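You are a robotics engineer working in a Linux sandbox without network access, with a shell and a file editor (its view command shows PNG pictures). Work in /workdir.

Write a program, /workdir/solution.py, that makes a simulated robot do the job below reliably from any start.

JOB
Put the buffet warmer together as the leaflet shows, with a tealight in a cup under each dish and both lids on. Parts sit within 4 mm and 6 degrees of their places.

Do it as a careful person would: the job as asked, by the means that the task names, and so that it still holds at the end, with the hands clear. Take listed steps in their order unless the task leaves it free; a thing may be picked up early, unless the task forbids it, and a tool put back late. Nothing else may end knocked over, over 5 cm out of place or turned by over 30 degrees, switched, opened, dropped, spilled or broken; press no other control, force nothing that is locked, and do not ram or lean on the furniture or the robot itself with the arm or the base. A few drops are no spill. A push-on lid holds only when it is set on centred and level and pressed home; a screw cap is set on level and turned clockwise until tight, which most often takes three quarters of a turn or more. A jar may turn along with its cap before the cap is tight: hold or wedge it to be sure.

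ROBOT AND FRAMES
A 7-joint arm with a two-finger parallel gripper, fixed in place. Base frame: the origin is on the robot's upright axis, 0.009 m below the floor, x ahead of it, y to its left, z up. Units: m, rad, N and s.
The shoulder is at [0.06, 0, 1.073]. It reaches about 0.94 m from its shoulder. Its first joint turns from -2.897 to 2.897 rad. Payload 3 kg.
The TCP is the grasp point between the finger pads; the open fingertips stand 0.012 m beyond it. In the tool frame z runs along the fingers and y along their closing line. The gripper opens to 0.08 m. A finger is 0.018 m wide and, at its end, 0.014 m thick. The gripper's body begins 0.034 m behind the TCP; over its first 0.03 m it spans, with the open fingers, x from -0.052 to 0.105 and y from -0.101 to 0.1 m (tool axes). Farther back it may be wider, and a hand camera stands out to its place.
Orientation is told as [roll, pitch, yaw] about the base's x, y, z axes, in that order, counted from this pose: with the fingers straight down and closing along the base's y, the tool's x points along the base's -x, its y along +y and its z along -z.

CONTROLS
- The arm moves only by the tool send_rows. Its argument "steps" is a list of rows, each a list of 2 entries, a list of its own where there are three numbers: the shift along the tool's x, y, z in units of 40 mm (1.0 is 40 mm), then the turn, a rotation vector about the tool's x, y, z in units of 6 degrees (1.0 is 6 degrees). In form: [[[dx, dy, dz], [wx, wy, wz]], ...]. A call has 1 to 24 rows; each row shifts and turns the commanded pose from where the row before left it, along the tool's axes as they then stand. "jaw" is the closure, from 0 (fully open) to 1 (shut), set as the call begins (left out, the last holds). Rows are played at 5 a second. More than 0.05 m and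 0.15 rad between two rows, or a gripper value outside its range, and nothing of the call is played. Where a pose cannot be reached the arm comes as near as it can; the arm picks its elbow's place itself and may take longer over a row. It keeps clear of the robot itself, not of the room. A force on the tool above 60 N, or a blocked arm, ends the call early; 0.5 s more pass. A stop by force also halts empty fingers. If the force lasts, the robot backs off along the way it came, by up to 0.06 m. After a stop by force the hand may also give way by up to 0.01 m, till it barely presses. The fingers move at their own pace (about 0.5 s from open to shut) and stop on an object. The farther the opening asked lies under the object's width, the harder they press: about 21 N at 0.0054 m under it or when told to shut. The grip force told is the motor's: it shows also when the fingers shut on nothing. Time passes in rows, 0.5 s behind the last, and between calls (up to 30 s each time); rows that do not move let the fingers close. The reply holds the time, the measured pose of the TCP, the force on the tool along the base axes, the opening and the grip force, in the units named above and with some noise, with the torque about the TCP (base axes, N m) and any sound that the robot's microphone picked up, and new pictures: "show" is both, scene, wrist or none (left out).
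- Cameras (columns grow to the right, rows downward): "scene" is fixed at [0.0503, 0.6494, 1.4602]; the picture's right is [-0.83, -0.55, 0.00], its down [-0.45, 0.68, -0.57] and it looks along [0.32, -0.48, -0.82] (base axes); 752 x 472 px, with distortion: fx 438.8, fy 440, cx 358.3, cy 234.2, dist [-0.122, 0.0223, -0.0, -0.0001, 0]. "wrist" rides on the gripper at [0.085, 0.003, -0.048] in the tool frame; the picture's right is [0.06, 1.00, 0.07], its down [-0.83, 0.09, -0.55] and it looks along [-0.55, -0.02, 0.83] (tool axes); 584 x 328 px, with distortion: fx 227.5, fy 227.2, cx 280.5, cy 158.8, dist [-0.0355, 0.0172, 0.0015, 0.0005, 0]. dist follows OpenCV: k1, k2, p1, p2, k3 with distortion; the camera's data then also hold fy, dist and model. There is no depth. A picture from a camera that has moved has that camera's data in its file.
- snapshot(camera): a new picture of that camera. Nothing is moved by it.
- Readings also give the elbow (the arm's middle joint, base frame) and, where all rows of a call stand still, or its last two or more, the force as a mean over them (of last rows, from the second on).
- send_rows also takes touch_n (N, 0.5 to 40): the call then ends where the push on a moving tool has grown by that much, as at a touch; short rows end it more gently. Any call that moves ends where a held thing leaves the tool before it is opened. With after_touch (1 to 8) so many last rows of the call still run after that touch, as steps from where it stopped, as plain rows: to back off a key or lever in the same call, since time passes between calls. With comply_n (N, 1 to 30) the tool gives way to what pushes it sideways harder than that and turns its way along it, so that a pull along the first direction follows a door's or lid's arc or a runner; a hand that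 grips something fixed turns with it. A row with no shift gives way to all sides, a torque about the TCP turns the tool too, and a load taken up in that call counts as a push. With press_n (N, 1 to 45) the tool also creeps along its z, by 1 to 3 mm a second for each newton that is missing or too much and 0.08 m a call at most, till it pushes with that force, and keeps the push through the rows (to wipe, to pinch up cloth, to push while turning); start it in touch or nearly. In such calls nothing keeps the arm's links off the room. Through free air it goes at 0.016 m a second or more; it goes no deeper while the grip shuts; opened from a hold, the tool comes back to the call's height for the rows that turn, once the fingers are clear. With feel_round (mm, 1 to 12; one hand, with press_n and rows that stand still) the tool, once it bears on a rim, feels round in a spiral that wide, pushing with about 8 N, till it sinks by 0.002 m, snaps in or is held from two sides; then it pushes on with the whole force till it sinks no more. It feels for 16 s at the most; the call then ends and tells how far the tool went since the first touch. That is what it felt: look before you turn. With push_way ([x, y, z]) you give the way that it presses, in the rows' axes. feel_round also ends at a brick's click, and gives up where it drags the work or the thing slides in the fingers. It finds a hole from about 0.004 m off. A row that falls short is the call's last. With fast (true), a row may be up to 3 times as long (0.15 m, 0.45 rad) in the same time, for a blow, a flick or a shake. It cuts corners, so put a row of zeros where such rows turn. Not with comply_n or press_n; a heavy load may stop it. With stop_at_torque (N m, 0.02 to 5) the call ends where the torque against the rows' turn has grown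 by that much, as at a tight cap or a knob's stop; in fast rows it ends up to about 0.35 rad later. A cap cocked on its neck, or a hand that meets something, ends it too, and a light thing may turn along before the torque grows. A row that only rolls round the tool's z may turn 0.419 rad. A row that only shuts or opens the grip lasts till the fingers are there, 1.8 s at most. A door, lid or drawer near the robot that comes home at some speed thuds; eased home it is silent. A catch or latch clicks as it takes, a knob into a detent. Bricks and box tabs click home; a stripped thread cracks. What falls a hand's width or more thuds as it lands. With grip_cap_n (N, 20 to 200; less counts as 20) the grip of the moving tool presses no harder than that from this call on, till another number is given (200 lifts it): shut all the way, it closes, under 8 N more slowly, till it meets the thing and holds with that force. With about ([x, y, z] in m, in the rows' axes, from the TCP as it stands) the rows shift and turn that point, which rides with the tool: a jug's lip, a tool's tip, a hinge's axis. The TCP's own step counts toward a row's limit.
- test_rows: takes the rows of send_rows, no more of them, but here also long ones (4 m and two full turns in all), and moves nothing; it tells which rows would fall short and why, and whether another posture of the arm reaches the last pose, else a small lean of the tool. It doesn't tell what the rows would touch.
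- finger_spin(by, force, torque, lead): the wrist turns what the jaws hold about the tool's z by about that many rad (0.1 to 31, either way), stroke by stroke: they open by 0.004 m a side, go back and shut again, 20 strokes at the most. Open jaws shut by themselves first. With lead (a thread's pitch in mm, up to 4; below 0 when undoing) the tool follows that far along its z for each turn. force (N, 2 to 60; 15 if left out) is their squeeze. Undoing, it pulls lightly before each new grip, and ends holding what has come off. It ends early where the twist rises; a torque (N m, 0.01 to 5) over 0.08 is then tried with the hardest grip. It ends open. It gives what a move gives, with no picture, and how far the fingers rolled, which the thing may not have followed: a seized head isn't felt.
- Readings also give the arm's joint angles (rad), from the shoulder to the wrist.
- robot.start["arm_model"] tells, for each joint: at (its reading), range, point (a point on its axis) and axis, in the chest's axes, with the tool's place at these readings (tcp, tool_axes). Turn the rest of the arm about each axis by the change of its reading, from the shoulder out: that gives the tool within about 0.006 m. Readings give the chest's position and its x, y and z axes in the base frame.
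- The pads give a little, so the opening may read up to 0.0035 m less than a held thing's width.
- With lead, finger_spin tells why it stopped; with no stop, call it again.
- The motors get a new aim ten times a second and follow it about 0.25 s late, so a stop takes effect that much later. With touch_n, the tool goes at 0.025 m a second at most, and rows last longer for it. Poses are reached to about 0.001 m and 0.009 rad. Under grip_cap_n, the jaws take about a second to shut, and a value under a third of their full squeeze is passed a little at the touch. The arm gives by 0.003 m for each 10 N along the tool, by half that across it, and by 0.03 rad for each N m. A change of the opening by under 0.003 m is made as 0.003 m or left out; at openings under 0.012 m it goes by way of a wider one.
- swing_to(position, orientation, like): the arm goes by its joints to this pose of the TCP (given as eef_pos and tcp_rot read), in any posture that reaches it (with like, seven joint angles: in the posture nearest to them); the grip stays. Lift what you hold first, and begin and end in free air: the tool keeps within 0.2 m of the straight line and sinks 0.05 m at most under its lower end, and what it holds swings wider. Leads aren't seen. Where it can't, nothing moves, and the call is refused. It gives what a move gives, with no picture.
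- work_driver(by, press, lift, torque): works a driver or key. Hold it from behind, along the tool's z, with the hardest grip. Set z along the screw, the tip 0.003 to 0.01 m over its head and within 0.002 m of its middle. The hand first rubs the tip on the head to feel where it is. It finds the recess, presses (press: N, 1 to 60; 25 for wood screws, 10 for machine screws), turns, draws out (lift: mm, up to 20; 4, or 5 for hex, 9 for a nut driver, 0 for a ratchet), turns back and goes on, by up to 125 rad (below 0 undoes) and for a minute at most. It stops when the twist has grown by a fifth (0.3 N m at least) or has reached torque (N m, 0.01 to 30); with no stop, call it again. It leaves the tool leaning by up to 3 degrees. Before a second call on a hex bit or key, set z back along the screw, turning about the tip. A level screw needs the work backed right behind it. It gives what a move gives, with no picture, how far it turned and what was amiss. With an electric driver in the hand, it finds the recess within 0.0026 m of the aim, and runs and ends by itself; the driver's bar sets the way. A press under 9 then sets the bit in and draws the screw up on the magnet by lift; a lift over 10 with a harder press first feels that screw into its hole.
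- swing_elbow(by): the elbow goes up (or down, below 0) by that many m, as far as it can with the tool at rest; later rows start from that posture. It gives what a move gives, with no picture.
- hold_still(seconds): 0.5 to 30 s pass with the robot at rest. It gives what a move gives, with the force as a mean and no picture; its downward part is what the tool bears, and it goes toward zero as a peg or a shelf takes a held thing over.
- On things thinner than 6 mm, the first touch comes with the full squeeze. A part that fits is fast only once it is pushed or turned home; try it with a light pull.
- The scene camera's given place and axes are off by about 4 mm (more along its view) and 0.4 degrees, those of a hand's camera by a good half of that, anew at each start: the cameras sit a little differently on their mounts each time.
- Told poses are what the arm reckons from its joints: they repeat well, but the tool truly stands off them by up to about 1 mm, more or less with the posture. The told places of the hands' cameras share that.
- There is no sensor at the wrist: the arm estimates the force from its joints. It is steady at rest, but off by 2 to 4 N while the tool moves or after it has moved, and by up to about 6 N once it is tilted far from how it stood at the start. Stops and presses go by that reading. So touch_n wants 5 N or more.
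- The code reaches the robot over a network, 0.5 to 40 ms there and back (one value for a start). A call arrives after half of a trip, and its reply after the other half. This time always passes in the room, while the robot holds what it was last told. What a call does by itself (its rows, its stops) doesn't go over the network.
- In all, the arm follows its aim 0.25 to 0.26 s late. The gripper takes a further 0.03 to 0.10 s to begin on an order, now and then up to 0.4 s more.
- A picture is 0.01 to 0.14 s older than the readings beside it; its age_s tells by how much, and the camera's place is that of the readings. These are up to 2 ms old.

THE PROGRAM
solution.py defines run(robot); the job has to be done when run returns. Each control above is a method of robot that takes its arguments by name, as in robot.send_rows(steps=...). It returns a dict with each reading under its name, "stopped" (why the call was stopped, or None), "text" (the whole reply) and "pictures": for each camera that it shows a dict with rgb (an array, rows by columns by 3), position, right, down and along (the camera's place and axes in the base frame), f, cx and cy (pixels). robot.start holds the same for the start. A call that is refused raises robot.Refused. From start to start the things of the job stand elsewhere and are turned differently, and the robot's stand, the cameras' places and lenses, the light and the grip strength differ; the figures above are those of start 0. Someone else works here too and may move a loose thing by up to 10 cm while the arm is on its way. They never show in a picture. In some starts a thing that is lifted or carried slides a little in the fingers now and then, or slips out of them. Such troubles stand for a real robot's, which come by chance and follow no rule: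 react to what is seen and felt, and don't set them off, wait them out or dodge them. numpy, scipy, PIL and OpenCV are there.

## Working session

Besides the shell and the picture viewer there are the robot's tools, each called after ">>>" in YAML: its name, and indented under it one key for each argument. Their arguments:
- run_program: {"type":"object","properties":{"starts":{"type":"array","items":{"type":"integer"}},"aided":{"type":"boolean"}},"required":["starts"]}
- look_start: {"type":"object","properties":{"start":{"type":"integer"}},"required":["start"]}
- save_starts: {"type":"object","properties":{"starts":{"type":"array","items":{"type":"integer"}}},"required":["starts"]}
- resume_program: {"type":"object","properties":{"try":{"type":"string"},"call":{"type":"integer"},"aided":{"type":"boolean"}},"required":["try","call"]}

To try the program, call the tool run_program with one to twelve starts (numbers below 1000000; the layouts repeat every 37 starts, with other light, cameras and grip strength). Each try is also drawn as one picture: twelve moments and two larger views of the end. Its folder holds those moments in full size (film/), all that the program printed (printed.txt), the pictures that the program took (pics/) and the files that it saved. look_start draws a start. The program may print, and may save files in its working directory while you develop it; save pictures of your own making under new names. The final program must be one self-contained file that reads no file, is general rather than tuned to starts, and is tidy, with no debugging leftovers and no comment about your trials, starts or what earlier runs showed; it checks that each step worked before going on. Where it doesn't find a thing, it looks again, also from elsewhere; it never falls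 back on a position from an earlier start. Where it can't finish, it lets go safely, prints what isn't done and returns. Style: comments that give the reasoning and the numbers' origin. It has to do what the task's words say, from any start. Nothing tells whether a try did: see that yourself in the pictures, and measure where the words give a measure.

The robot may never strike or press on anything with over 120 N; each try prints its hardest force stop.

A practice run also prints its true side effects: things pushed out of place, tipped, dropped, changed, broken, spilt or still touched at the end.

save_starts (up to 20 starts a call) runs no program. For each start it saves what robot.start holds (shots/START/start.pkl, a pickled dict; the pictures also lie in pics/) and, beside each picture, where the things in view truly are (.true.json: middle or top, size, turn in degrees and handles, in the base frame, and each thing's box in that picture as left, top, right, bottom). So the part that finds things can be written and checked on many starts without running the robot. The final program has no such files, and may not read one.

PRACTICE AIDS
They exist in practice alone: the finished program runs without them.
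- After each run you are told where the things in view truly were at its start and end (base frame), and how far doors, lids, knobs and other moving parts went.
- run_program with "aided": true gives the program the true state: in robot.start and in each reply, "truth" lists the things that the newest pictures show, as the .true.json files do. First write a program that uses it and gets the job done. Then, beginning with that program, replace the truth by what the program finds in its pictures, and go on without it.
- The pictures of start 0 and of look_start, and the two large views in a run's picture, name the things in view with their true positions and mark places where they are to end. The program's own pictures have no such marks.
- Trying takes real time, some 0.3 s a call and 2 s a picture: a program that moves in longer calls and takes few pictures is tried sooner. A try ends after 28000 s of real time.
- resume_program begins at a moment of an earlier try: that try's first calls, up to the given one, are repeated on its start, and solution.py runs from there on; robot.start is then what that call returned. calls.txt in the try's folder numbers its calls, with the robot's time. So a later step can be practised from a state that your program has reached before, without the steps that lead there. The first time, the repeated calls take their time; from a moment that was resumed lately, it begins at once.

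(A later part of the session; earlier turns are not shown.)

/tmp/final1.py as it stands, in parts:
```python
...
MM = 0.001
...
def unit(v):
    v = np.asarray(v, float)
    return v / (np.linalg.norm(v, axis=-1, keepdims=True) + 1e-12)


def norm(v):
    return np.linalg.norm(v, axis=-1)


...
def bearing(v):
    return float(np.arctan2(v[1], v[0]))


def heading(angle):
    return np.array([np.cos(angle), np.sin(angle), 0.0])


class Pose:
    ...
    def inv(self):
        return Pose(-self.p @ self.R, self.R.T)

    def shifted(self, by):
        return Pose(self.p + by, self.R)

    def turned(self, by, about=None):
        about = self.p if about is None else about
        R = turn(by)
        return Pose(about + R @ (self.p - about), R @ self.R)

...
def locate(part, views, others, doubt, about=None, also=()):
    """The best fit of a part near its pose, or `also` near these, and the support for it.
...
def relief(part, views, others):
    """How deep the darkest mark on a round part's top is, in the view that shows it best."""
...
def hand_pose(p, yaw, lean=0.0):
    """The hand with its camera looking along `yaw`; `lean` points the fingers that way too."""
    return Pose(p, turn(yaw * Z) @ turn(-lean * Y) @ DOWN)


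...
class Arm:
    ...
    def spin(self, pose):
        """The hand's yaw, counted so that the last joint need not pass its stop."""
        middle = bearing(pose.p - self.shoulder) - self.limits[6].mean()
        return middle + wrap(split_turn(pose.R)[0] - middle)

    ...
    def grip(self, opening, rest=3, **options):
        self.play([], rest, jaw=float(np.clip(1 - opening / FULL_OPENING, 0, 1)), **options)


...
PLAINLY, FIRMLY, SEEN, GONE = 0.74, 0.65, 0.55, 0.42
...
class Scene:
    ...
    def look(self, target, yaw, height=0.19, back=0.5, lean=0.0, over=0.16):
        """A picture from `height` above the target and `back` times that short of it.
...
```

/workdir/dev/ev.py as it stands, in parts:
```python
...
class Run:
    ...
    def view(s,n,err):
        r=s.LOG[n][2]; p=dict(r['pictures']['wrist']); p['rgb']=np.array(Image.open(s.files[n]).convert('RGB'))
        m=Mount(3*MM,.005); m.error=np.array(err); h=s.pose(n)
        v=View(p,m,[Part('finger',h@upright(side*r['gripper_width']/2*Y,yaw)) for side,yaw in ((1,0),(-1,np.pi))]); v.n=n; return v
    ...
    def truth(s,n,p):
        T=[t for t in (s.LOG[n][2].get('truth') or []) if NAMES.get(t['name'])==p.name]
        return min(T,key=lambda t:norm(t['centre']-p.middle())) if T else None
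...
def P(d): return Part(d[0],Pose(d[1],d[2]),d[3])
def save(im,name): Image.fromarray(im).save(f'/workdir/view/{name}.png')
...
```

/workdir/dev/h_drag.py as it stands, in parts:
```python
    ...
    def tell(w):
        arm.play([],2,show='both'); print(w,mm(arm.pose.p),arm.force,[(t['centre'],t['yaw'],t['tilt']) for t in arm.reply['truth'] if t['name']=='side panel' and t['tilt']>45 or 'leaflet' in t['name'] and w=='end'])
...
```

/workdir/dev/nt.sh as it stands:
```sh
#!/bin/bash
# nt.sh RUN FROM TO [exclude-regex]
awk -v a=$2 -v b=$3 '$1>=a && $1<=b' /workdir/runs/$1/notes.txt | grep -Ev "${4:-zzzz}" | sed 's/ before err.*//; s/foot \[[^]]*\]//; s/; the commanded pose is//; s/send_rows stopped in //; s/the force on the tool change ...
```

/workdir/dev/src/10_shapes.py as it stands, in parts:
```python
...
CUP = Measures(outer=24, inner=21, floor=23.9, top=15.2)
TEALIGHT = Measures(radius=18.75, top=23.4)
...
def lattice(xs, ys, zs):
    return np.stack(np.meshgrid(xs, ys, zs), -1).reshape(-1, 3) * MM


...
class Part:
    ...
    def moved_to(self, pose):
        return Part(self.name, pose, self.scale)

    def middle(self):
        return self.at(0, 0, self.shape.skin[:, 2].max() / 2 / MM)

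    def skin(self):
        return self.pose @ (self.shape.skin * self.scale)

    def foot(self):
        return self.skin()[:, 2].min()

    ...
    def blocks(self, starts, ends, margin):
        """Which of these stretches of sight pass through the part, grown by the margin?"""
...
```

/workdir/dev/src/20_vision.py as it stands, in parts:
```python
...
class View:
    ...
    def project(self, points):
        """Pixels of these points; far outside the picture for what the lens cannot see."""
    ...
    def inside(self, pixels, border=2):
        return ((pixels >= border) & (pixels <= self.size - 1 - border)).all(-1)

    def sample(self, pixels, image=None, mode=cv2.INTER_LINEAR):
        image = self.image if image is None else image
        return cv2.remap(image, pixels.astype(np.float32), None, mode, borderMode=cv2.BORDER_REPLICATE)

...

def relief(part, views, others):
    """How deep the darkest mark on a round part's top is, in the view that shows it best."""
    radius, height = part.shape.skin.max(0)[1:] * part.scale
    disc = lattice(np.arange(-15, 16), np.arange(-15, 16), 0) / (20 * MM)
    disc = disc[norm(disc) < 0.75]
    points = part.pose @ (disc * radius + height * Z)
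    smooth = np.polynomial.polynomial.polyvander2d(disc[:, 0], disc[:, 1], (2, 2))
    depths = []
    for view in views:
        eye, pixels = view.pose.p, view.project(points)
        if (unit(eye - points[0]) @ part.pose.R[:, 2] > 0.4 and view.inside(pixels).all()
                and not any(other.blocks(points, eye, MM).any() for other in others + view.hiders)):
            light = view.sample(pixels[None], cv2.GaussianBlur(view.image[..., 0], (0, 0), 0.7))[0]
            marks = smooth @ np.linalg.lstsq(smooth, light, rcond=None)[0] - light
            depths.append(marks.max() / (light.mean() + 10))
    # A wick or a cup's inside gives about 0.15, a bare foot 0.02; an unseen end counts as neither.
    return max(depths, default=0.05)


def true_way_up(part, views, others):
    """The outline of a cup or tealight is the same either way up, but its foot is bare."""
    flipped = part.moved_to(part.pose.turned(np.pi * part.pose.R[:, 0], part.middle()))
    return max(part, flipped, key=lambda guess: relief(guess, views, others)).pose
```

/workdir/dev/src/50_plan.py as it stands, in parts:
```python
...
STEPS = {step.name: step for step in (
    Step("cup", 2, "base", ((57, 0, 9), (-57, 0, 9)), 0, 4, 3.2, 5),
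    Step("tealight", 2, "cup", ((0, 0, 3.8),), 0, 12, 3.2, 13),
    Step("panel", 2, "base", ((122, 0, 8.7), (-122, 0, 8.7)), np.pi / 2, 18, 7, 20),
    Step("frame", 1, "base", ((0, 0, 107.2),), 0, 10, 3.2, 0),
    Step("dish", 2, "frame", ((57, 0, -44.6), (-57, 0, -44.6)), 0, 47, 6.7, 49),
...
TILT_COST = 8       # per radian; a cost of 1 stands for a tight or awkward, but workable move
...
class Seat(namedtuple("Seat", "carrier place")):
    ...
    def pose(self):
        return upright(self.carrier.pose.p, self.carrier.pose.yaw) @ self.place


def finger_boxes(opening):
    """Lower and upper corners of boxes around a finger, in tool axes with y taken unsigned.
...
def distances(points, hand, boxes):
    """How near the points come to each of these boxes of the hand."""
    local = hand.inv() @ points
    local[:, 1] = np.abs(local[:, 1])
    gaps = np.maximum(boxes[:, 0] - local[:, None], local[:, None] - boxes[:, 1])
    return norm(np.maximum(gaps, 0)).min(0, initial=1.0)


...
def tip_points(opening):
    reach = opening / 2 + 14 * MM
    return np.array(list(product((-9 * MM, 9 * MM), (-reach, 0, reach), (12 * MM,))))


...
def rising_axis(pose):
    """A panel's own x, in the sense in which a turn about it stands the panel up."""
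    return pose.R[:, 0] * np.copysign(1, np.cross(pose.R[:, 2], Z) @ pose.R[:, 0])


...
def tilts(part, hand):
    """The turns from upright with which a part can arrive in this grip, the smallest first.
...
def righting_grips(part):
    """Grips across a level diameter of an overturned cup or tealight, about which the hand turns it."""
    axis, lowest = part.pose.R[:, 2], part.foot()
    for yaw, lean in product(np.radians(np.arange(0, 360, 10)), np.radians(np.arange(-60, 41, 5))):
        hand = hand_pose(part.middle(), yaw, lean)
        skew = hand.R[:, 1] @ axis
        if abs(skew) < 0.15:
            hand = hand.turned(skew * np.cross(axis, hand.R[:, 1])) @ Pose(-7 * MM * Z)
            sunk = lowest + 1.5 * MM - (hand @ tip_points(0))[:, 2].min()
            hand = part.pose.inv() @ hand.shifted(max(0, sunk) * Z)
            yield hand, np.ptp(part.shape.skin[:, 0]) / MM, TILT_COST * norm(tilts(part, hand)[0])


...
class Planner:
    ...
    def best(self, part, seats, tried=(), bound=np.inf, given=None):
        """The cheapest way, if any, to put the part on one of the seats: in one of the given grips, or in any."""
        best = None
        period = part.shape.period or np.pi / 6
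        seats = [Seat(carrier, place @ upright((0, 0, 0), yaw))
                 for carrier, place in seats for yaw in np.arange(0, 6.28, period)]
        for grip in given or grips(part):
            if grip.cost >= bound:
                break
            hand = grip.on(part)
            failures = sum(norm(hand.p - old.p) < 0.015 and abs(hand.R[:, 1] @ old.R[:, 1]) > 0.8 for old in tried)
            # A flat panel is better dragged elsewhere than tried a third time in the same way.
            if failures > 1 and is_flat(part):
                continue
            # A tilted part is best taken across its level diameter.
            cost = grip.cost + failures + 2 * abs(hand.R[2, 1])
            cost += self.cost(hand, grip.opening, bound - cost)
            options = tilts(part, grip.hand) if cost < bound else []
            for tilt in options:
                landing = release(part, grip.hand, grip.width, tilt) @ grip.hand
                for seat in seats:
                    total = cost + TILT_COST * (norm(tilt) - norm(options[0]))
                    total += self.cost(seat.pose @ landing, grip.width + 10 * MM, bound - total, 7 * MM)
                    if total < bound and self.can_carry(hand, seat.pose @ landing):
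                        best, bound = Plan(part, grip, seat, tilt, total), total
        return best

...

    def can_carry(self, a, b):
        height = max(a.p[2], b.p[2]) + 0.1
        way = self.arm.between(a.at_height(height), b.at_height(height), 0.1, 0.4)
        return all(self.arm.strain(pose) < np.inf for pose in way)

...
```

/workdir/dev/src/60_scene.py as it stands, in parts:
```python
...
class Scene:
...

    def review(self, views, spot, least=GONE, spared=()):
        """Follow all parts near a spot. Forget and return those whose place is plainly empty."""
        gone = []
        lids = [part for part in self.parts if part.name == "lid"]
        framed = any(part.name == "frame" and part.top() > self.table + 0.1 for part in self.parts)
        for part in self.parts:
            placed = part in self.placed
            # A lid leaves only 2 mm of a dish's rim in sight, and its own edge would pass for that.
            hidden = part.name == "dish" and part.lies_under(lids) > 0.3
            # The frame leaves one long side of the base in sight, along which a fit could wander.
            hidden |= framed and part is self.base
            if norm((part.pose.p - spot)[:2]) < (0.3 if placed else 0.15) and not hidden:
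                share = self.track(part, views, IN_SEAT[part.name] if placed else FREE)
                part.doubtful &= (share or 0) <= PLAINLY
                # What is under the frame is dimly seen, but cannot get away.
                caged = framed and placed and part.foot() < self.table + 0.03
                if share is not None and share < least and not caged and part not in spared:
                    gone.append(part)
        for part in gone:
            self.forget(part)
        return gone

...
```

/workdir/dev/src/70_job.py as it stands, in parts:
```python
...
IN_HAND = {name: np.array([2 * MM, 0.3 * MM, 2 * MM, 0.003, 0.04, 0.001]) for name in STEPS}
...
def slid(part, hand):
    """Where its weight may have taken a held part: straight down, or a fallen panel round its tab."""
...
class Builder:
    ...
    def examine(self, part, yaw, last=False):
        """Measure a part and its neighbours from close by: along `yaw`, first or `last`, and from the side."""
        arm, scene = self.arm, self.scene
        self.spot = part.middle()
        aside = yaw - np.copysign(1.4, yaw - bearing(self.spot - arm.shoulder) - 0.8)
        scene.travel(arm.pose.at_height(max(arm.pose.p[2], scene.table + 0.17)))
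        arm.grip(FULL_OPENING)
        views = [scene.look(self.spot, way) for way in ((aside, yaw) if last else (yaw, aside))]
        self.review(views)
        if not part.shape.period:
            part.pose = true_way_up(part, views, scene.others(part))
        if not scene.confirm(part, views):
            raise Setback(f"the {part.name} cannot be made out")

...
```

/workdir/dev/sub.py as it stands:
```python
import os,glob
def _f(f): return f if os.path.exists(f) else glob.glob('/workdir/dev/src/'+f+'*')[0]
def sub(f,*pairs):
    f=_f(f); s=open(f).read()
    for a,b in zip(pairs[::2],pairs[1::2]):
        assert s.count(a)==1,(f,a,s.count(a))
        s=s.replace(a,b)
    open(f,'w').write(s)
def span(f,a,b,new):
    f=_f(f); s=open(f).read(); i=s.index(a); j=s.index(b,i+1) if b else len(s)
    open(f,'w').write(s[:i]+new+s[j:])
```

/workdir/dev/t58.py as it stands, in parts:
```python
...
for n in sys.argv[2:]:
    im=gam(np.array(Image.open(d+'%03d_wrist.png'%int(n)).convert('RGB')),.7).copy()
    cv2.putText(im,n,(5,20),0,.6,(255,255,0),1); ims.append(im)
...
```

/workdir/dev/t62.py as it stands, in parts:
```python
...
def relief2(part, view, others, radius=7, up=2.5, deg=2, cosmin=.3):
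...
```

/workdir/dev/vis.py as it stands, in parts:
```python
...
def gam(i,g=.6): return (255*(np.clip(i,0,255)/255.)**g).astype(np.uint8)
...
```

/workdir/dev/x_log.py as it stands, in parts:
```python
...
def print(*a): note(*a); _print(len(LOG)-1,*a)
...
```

```bash
cd /workdir/dev; cat > t63.py <<'E'
from t62 import *
A=[];B=[]
for d in sorted(glob.glob('/workdir/runs/0*')):
    run=os.path.basename(d)
    if not os.path.exists(d+'/log.pkl') or not os.path.exists(d+'/pics') or run<'018': continue
    R=Run(run)
    for e in R.EV:
        if e[0]=='track' and e[2][0]=='cup' and (e[7] or 0)>.55 and len(e[1])==2:
            p=P(e[3]); O=[P(x) for x in e[4]]
            if p.pose.tilt<.7 and (run<'044' or any(o.name=='tealight' and norm(o.middle()-p.middle())<.03 for o in O)): continue
            for n in e[1]:
                if n not in R.files: continue
                v=R.view(n,e[5]); f=p.moved_to(p.pose.turned(np.pi*p.pose.R[:,0],p.middle()))
                if norm(v.pose.p-p.middle())>.25: continue
                if p.pose.tilt<.7: A.append((relief(p,[v],O),relief2(p,v,O,18,0) or np.nan))
                else: print(run,n,round(np.degrees(p.pose.tilt)),relief2(p,v,O,18,0),relief2(f,v,O,18,0))
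print(len(A),np.nanpercentile(A,(0,2,10,50),axis=0).T.round(3))
E
python3 t63.py; grep -n "class Part" -A62 src/10_shapes.py
```

```text
028_start45 98 173 None None
028_start45 100 173 None 0.36586744590198084
028_start45 104 177 None 0.35252798864065754
028_start45 106 177 None 0.5398596351487548
577 [[0.05  0.05  0.096 0.144]
 [0.216 0.25  0.276 0.347]]
254:class Part:
255-    """One thing in the room: its shape, its size relative to that shape and its pose."""
256-
257-    def __init__(self, name, pose, scale=1.0):
258-        self.name = name
259-        self.shape = SHAPES[name]
260-        self.pose = pose
261-        self.scale = scale
262-        self.seat = None        # where it has been seen to sit in the warmer
263-        self.doubtful = False   # it was taken only for want of a better match
264-
265-    def at(self, *local_mm):
266-        return self.pose @ (np.array(local_mm) * MM * self.scale)
267-
268-    def moved_to(self, pose):
269-        return Part(self.name, pose, self.scale)
270-
271-    def middle(self):
272-        return self.at(0, 0, self.shape.skin[:, 2].max() / 2 / MM)
273-
274-    def skin(self):
275-        return self.pose @ (self.shape.skin * self.scale)
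276-
277-    def foot(self):
278-        return self.skin()[:, 2].min()
279-
280-    def top(self):
281-        return self.skin()[:, 2].max()
282-
283-    def lies_under(self, others):
284-        """The share of the part that has one of the others over it."""
285-        skin = self.skin()
286-        return np.any([other.blocks(skin, skin + Z, 0) for other in others], 0).mean()
287-
288-    def blocks(self, starts, ends, margin):
289-        """Which of these stretches of sight pass through the part, grown by the margin?"""
290-        into = self.pose.inv()
291-        normals, offsets = self.shape.planes[:, :3], self.shape.planes[:, 3] * self.scale - margin
292-        outside = (into @ starts) @ normals.T + offsets
293-        rate = ((ends - starts) @ into.R.T) @ normals.T
294-        rate[np.abs(rate) < 1e-9] = 1e-9
295-        cross = -outside / rate
296-        enter = np.maximum.reduceat(np.where(rate < 0, cross, 0), self.shape.first_plane, axis=1)
297-        leave = np.minimum.reduceat(np.where(rate > 0, cross, 1), self.shape.first_plane, axis=1)
298-        return (np.minimum(leave, 1) > np.maximum(enter, 0)).any(1)
299-
300-
301-def is_flat(part):
302-    """Is it a panel that lies within 25 degrees of flat on its face?"""
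303-    return part.name == "panel" and abs(part.pose.R[2, 1]) > 0.9
304-
305-
```

```bash
cd /workdir/dev; cat > /tmp/e.py <<'E'
from sub import sub
import re
s=open('src/20_vision.py').read()
i=s.index('def relief(')
s=s[:i]+'''# What marks a round part's top, a cup's inside or a wick: the radius and height (mm) of a disc round
# it, and the contrast that parts it from a bare foot. A foot gives half of that, a mark three times it.
MARKS = {"cup": (18, CUP.top, 0.11), "tealight": (7, TEALIGHT.top + 2.5, 0.05)}


def relief(part, views, others):
    """How plainly the best of the views shows the mark on a round part's top; 1 if none can tell."""
    radius, height, parting = MARKS[part.name]
    disc = lattice(np.arange(-15, 16), np.arange(-15, 16), 0) / (15 * MM)
    disc = disc[norm(disc) < 1]
    points = part.pose @ ((disc * radius + height * Z) * MM * part.scale)
    smooth = np.polynomial.polynomial.polyvander2d(disc[:, 0], disc[:, 1], (2, 2))
    contrasts = []
    for view in views:
        eye, pixels = view.pose.p, view.project(points)
        if (unit(eye - points[0]) @ part.pose.R[:, 2] > 0.3 and view.inside(pixels).all()
                and not any(other.blocks(points, eye, MM).any() for other in others + view.hiders)):
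            light = view.sample(pixels[None], cv2.GaussianBlur(view.image[..., 0], (0, 0), 0.7))[0]
            marks = smooth @ np.linalg.lstsq(smooth, light, rcond=None)[0] - light
            contrasts.append(np.ptp(marks) / (light.mean() + 10))
    return max(contrasts, default=parting) / parting


'''
open('src/20_vision.py','w').write(s)
sub('60','''    def review(self, views, spot''','''    def find_top(self, part, views):
        """Settle which way up a cup or tealight is: its outline is the same, but its foot is bare."""
        others = self.others(part)
        if relief(part, views, others) > 1.8:
            return
        # From the usual height a wick is one pixel wide, so each end in sight gets a look from half as far.
        guesses = part, part.moved_to(part.pose.turned(np.pi * part.pose.R[:, 0], part.middle()))
        for axis in (guess.pose.R[:, 2] for guess in guesses if guess.pose.tilt < 2):
            yaw = bearing(0.3 * heading(self.arm.spin(self.arm.pose)) - axis) - self.slant
            views = views + [self.look(part.middle(), yaw, 0.11, 0.7, over=0)]
        part.pose = max(guesses, key=lambda guess: relief(guess, views, others)).pose

    def review(self, views, spot''')
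sub('70','''            part.pose = true_way_up(part, views, scene.others(part))''','''            scene.find_top(part, views)''')
sub('50','''    for yaw, lean in product(np.radians(np.arange(0, 360, 10)), np.radians(np.arange(-60, 41, 5))):
        hand = hand_pose(part.middle(), yaw, lean)''','''    # The fingertips stay over what it lies on, or over the rim of a seat that it lies in.
    floors = lowest + np.array([1.5, STEPS[part.name].ledge / 2, STEPS[part.name].ledge]) * MM
    for yaw, lean, floor in product(np.radians(np.arange(0, 360, 10)), np.radians(np.arange(-60, 41, 5)), floors):
        hand = hand_pose(part.middle(), yaw, lean)''',
'''            sunk = lowest + 1.5 * MM - (hand @ tip_points(0))[:, 2].min()
            hand = part.pose.inv() @ hand.shifted(max(0, sunk) * Z)
            yield hand, np.ptp(part.shape.skin[:, 0]) / MM, TILT_COST * norm(tilts(part, hand)[0])''',
'''            rise = max(0, floor - (hand @ tip_points(0))[:, 2].min())
            hand = part.pose.inv() @ hand.shifted(rise * Z)
            yield hand, np.ptp(part.shape.skin[:, 0]) / MM, TILT_COST * norm(tilts(part, hand)[0]) + rise / (5 * MM)''',
'''            options = tilts(part, grip.hand) if cost < bound else []''',
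'''            options = tilts(part, grip.hand) if cost < bound and self.can_close(hand, grip.width) else []''',
'''    def can_carry(self, a, b):''','''    def can_close(self, hand, width):
        """Do the fingertips get as far as the part? Round a tealight, they could meet its cup first."""
        return distances(self.points, hand, finger_boxes(width)[:1])[0] > 0

    def can_carry(self, a, b):''')
E
PYTHONPATH=. python3 /tmp/e.py; cat t55.py; cat t56.py; sed -n '/def solid/,/def prism/p' src/10_shapes.py
```

```text
# tab-held panels: all starts with their support
from ev import *
import time
for d in sorted(glob.glob('/workdir/runs/0[2-4]*')):
    run=os.path.basename(d)
    if not os.path.exists(d+'/notes.txt') or not any('PICK panel' in l and ('31.' in l or '32.' in l or '33.' in l) for l in open(d+'/notes.txt')): continue
    R=Run(run)
    for e in R.EV:
        if e[0]!='hand' or e[2][0]!='panel': continue
        n=e[1][0]; p=P(e[2]); h=R.pose(n)
        if abs((h.inv()@p.pose).R[1,1])>.7: continue
        t=R.truth(n,p)
        if not t: continue
        v=R.view(n,e[5]); O=[P(q) for q in e[4]]; ax=rising_axis(p.pose); res=[]; t0=time.time()
        for sink in (0,.003,.006):
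            for sw in np.arange(-.8,max(.8,p.pose.tilt+.15),.05):
                q=p.moved_to(p.pose.turned(sw*ax,p.at(*PINCHED_TAB)).shifted(-sink*Z)); fit([q],[v],O,IN_HAND['panel'],about=h)
                res.append((support(q,[v],O) or 0,sum(s.votes()[1].sum() for s in sight([q],[v],O)),norm(q.middle()-t['centre'])*1e3,sw))
        good=[r for r in res if r[2]<4]; bad=[r for r in res if r[2]>8]
        f=lambda r:'sup %.2f hits %.0f err %.0f sw %.2f'%r if r else '-'
        print(run,n,'was err %.0f'%(norm(P(e[3]).middle()-t['centre'])*1e3),'| good',f(max(good,default=None)),'| bad',f(max(bad,default=None)),'| most',f(max(res,key=lambda r:r[0]*r[1])),flush=True)
from t48 import *
out=[]
for g in grips(p):
    h=p.pose@g.hand; near = pl.points[norm(pl.points - h @ (-0.1 * Z)) < 0.17]; q,sp=arm.posture(h)
    if g.opening-g.width>.01 or sp<-.03: continue
    m=[pl.headroom(h@tip_points(g.opening))*1e3+2,((h@pl.hull)[:,2].min()-pl.table-.008)*1e3-1.5,distances(near,h,pl.body).min()*1e3-2,distances(near,h,finger_boxes(g.opening)).min()*1e3-.5,(pl.cloud.query(arm.wrist_balls(h))[0].min()-WRIST_RADIUS)*1e3]
    out.append((min(m),min(m[:4]),sp*1e3,g,h))
def show(L):
    for m,_,sp,g,h in L: print((g.hand.p*1e3).round(),'yaw %.0f lean %.0f'%(np.degrees(arm.spin(h)),np.degrees(split_turn(g.hand.R)[1][1])),terms(h,g.opening))
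print('clear, best reach'); show(sorted([o for o in out if o[0]>0],key=lambda o:-o[2])[:8])
print('clear but ball, best reach'); show(sorted([o for o in out if o[1]>0],key=lambda o:-o[2])[:8])
print(p.pose.p,[(q.name,q.pose.p.round(3),np.degrees(q.pose.yaw).round()) for q in s.loose+s.fixtures if q.name in('panel','board','leaflet')],arm.shoulder,arm.links,arm.wrist)
    def solid(self, *rings):
        planes = ConvexHull(np.vstack(rings) * MM).equations
        self.first_plane.append(len(self.planes))
        self.planes = np.vstack([self.planes, np.unique(planes.round(6), axis=0)])

    def prism(self, outline, foot, top):
```

```bash
cd /workdir/dev; PYTHONPATH=. python3 -c "
from sub import sub
sub('50','finger_boxes(width)[:1])[0] > 0','finger_boxes(width)[:1])[0] > 0.5 * MM')"; ./nt.sh 049_start25 335 425 | cut -c1-210 | head -50; python3 ev.py 049_start25:hand:344 049_start25:hand:348
```

```text
342   held 0.012 48.0 [ 1.304  0.988  0.045  1.267 -0.059  0.892 -0.386]
344   in hand dish [-0.7,-0.1,-0.2] [-2.1  0.1 -0. ]  0.0118 err [-0.5,0.5,-0.9] tilt 4.4/4
348   in hand dish [0.0,-0.0,0.0] [ 0. -0. -0.]  0.0113 err [2.1,-3.6,8.5] tilt 4.1/12
348 track frame 1 0.82 [-0.0,0.1,0.1] err [-0.3,0.0,0.0] tilt 0.0/0
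355    row 6: touch [0.5029,0.365,0.8914] [-0.7,-0.2,0.9] 0.0113
356   down False [0.2,0.2,42.5] [-0.5,-0.1,-1.5]
358   in hand dish [0.0,0.0,0.0] [ 0. -0.  0.]  0.0113 err [2.5,-2.9,8.5] tilt 4.5/13
358 track frame 1 0.83 [0.0,0.3,0.1] err [-0.3,0.3,0.1] tilt 0.0/0
361    row 5: touch [0.5036,0.3661,0.8913] [-0.2,0.0,1.0] 0.0113
362   down False [-0.1,1.0,42.0] [0.4,0.1,-1.1]
364   in hand dish [0.0,0.0,0.0] [-0.  0. -0.]  0.0113 err [2.2,-3.4,8.3] tilt 4.3/13
364 track frame 1 0.85 [0.3,-0.4,0.1] err [-0.0,-0.1,0.1] tilt 0.0/0
366    row 6: touch [0.5043,0.3665,0.8912] [0.9,1.1,0.6] 0.0113
367   down False [1.1,1.5,42.1] [1.1,1.0,-1.5]
369   in hand dish [0.0,-0.0,0.0] [ 0. -0. -0.]  0.0113 err [2.3,-3.0,8.2] tilt 4.5/13
369 track frame 1 0.87 [-0.7,1.2,0.0] err [-0.7,0.1,0.2] tilt 0.0/0
376    row 5: touch [0.5015,0.3656,0.8911] [0.6,-0.2,1.4] 0.0113
377   down False [-1.0,-0.6,41.9] [0.4,0.0,-0.6]
379   in hand dish [-0.0,0.0,-0.0] [0. 0. 0.]  0.0113 err [2.3,-3.2,8.7] tilt 3.9/12
379 track frame 1 0.86 [0.7,-1.1,0.0] err [-1.0,0.1,0.2] tilt 0.0/0
385    row 5: touch [0.5032,0.3645,0.8913] [0.2,0.4,-0.4] 0.0113
386   down False [0.2,-1.4,42.1] [0.4,0.4,-2.3]
389   in hand dish [0.0,0.0,0.0] [ 0. -0. -0.]  0.0113 err [2.2,-3.0,9.0] tilt 4.3/13
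389 track frame 1 0.84 [-0.0,-0.3,-0.0] err [-1.0,-0.2,0.2] tilt 0.0/0
392    row 6: touch [0.5025,0.3673,0.8919] [-0.6,-0.3,0.9] 0.0113
393   down False [-0.7,0.8,42.6] [-0.2,0.0,-1.7]
394 Setback: the dish does not go into its seat.
399    row 23: touch [0.2338,0.7244,0.7972] [0.3,-1.0,-0.6] 0.0113
400   down True [-0.4,0.1,6.5] [0.4,-1.1,-0.9]
404 STOCK
412 track dish 4 0.95 [-2.7,-3.1,-7.0] err [-1.0,-0.8,-0.0] tilt 0.4/0
412 stock: missing [] [] 0s
417 track dish 2 0.98 [-0.0,0.0,0.0] err [-1.0,-0.4,0.2] tilt 0.5/0
417 PICK dish cost 0.02 [44.8,0.0,50.7] lean [0. 0. 0.] q [1.19 0.71 0.   1.79 0.   0.65 0.49] ('frame',0)
421 track dish 1 0.84 [0.2,0.2,-0.0] err [-0.7,-0.2,0.2] tilt 0.5/0
424   held 0.012 47.9 [ 1.236  0.716 -0.047  1.784  0.052  0.654  0.461]
```

View /workdir/view/ev.png

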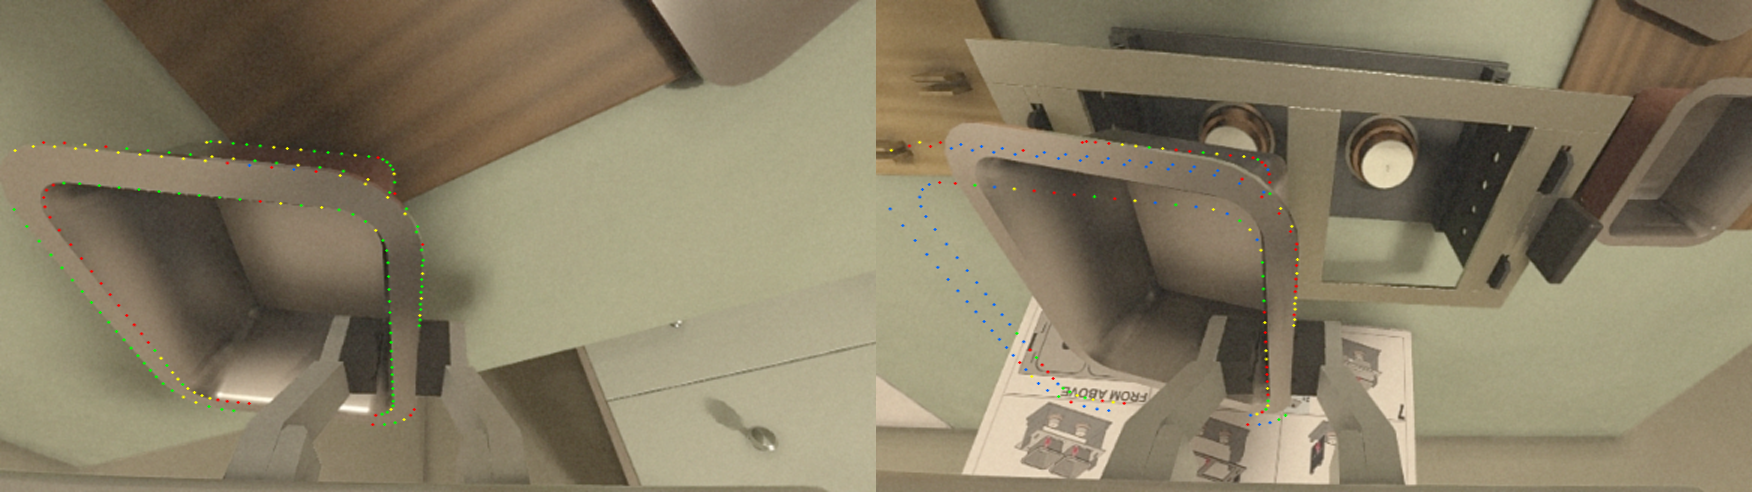

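```bash
cd /workdir/dev; cat > /tmp/e.py <<'E'
from sub import sub
sub('70','''    """Where its weight may have taken a held part: straight down, or a fallen panel round its tab."""''',
'''    """Where its weight may have taken a held part: down, a dish round its rim, a fallen panel round its tab."""''',
'''    axis = rising_axis(part.pose)
    if part.name == "panel" and abs(axis @ hand.R[:, 1]) > 0.7:''','''    if part.name == "dish":
        sag = hand.R[:, 0] * np.sign((hand.inv() @ part.pose.p)[1])
        poses += [pose.turned(swing * sag, hand @ (8 * MM * Z))
                  for swing in np.arange(0.08, 0.5, 0.04) for pose in (part.pose, *poses[:1])]
    axis = rising_axis(part.pose)
    if part.name == "panel" and abs(axis @ hand.R[:, 1]) > 0.7:''')
E
PYTHONPATH=. python3 /tmp/e.py; cat > t64.py <<'E'
from ev import *
import time
A=[]
for d in sorted(glob.glob('/workdir/runs/0[34]*')):
    run=os.path.basename(d)
    if not os.path.exists(d+'/log.pkl') or not os.path.exists(d+'/pics'): continue
    R=Run(run)
    for e in R.EV:
        if e[0]!='hand' or e[2][0]!='dish' or e[1][0] not in R.files: continue
        n=e[1][0]; p=P(e[2]); h=R.pose(n); t=R.truth(n,p)
        if not t: continue
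        was=norm(P(e[3]).middle()-t['centre'])*1e3
        if was<2.5 and run<'044': continue
        v=R.view(n,e[5]); O=[P(q) for q in e[4]]; t0=time.time()
        pose,sh=locate(p,[v],O,IN_HAND['dish'],h,slid(p,h)); q=p.moved_to(pose if sh>SEEN else p.pose); now=norm(q.middle()-t['centre'])*1e3
        A.append((was,now,sh,time.time()-t0))
        if max(was,now)>2.5: print(run,n,'was %.1f now %.1f sh %.2f tilt %.0f/%d'%(was,now,sh,np.degrees(q.pose.tilt),t['tilt']),flush=True)
print(len(A),np.percentile(A,(0,10,50,90,100),axis=0).T.round(2))
E
python3 t64.py
```

```text
031_start77 428 was 2.5 now 2.5 sh 0.69 tilt 5/4
031_start77 432 was 2.6 now 2.6 sh 0.75 tilt 6/6
031_start80 351 was 4.1 now 1.2 sh 0.56 tilt 8/8
031_start80 355 was 3.3 now 3.3 sh 0.55 tilt 4/8
036_start122 359 was 2.8 now 2.8 sh 0.92 tilt 2/2
036_start90 327 was 2.9 now 2.9 sh 0.92 tilt 1/1
036_start90 331 was 2.9 now 2.9 sh 0.92 tilt 4/4
044_start127 369 was 3.2 now 3.2 sh 0.75 tilt 3/3
044_start127 402 was 3.8 now 3.8 sh 0.74 tilt 3/2
044_start127 406 was 7.1 now 4.6 sh 0.70 tilt 7/7
044_start127 416 was 4.8 now 4.8 sh 0.89 tilt 2/2
044_start154 317 was 2.7 now 2.7 sh 0.85 tilt 2/4
047_start157 371 was 5.6 now 5.6 sh 0.88 tilt 3/6
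047_start157 376 was 3.5 now 3.5 sh 0.80 tilt 6/9
047_start165 366 was 2.9 now 1.2 sh 0.85 tilt 8/8
049_start25 348 was 9.5 now 0.7 sh 0.82 tilt 12/12
049_start25 358 was 9.3 now 0.4 sh 0.81 tilt 13/13
049_start25 364 was 9.3 now 0.5 sh 0.78 tilt 13/13
049_start25 369 was 9.1 now 0.6 sh 0.79 tilt 13/13
049_start25 379 was 9.6 now 0.5 sh 0.77 tilt 13/12
049_start25 389 was 9.7 now 0.4 sh 0.75 tilt 13/13
124 [[0.08 0.48 1.05 3.29 9.69]
 [0.08 0.44 1.01 2.5  5.65]
 [0.55 0.74 0.82 0.89 0.94]
 [0.01 0.02 0.48 0.53 0.56]]
```

```bash
cd /workdir/dev; ./nt.sh 044_start127 398 432 | cut -c1-170; echo; ./nt.sh 047_start157 367 392 | cut -c1-170; python3 ev.py 044_start127:hand:406 044_start127:hand:416 047_start157:hand:371 031_start80:hand:355
```

```text
400   held 0.0122 39.0 [ 1.077  1.307  0.236  0.773  0.435  0.845 -1.393]
402   in hand dish [-0.1,1.4,-0.4] [-0.7  0.   0. ]  0.0122 err [-3.2,1.6,1.3] tilt 2.5/2
406   in hand dish [-0.9,-0.1,2.0] [-3.8  1.6  0. ]  0.0119 err [-5.4,4.0,2.1] tilt 7.1/7
406 track frame 1 0.91 [-1.2,1.3,0.0] err [-3.2,2.4,0.3] tilt 0.0/0
412    row 8: touch [0.6173,0.4596,0.9036] [1.0,-1.9,-1.7] 0.0122
413   down False [0.9,0.2,37.8] [ 1.5 -2.2 -2.8]
416   in hand dish [1.4,0.2,0.3] [ 3.1  1.9 -0. ]  0.0122 err [-4.0,2.3,1.0] tilt 2.4/2
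416 track frame 1 0.85 [2.5,-3.1,0.0] err [-1.7,1.3,0.3] tilt 0.0/0
418   down True [-0.0,1.3,0.7] [ 1.  -2.5  0.7]
428 track dish 2 0.83 [0.0,0.0,0.0] err [-1.3,1.6,0.7] tilt 0.6/0
428   seat dish [-0.3,0.1,0.2] tilt 0.6 yaw -1.1

369   held 0.0122 57.4 [ 1.052  0.648  0.209  1.911 -0.208  0.613 -1.414]
371   in hand dish [2.0,0.2,-2.1] [ 1.1 -1.2 -0. ]  0.0118 err [0.6,-2.4,5.0] tilt 3.4/6
376   in hand dish [-0.8,-0.1,0.8] [0.7 0.3 0. ]  0.0118 err [-1.6,1.0,3.0] tilt 5.8/9
376 track frame 1 0.84 [-0.2,0.0,-0.0] err [-0.6,-0.7,0.0] tilt 0.0/0
383    row 24: touch [0.5605,0.484,0.8607] [-1.2,0.4,0.9] 0.0118
384   down True [-0.3,0.0,3.8] [-0.7,1.3,0.4]
392 track dish 2 0.90 [-0.0,-0.0,0.0] err [-0.8,-0.5,0.2] tilt 0.2/0
392   seat dish [-0.2,-0.8,0.3] tilt 0.2 yaw 0.2
```

View /workdir/view/ev.png

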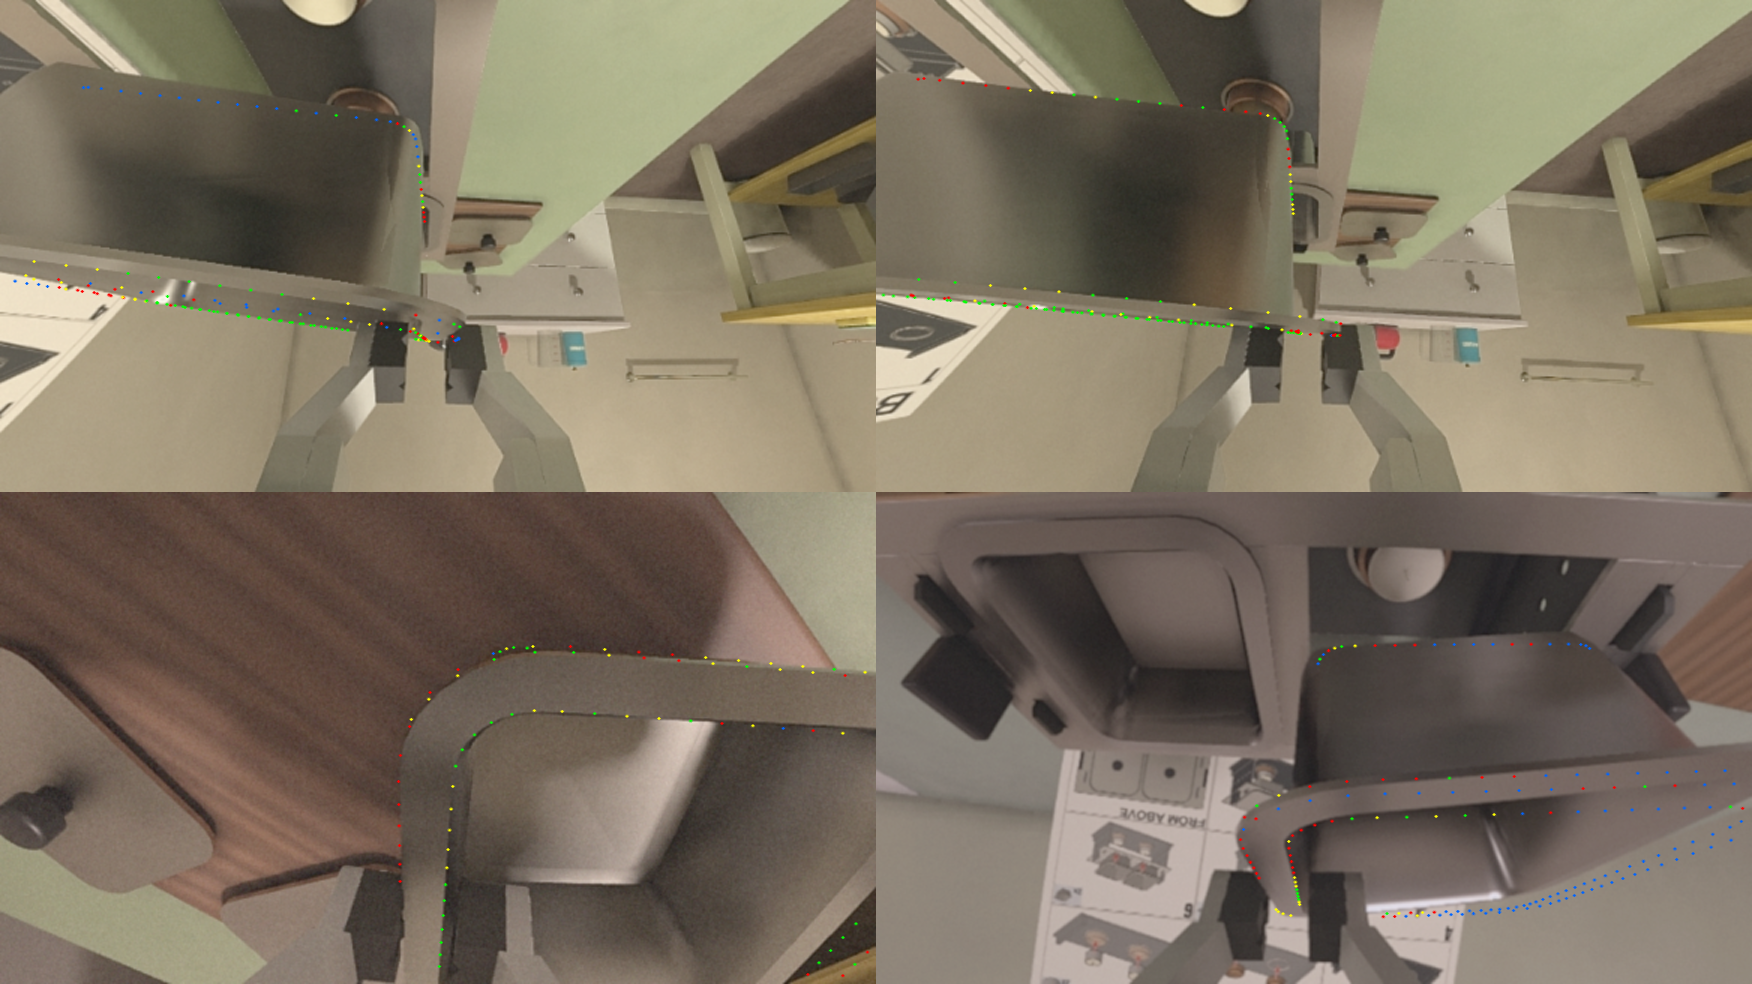

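```bash
cd /workdir/runs/048_start23; cat printed.txt; ls pics | grep wrist.png | sed 's/_wrist.png//' | tail -62 | tr '\n' ' '; cd /workdir/dev; cat > t65.py <<'E'
from lib import *
from PIL import Image
F=sorted(glob.glob('/workdir/runs/%s/pics/*_wrist.png'%sys.argv[1])); F=[f for f in F if int(sys.argv[2])<=int(os.path.basename(f)[:-10])<=int(sys.argv[3])]
ims=[]
for f in F[-48:]:
    im=cv2.resize(gam(np.array(Image.open(f).convert('RGB')),.7),(234,131),interpolation=cv2.INTER_AREA)
    cv2.putText(im,os.path.basename(f)[:-10],(3,14),0,.45,(255,255,0),1); ims.append(im)
while len(ims)%6: ims.append(ims[0]*0)
Image.fromarray(np.vstack([np.hstack(ims[i:i+6]) for i in range(0,len(ims),6)])).save('/workdir/view/ev.png')
E
python3 t65.py 048_start23 320 470
```

```text
Setback: the dish does not go into its seat.
Setback: a dish is not where it should be.
Setback: the dish lay on its side.
The buffet warmer is complete.
361 371 375 382 393 400 409 416 431 433 435 437 440 442 446 448 452 454 456 458 461 464 468 475 480 492 501 503 506 508 517 519 522 525 528 530 535 545 549 562 565 568 570 573 584 586 590 592 597 607 611 624 626 630 635 640 646 652 665 667 669 671 
```

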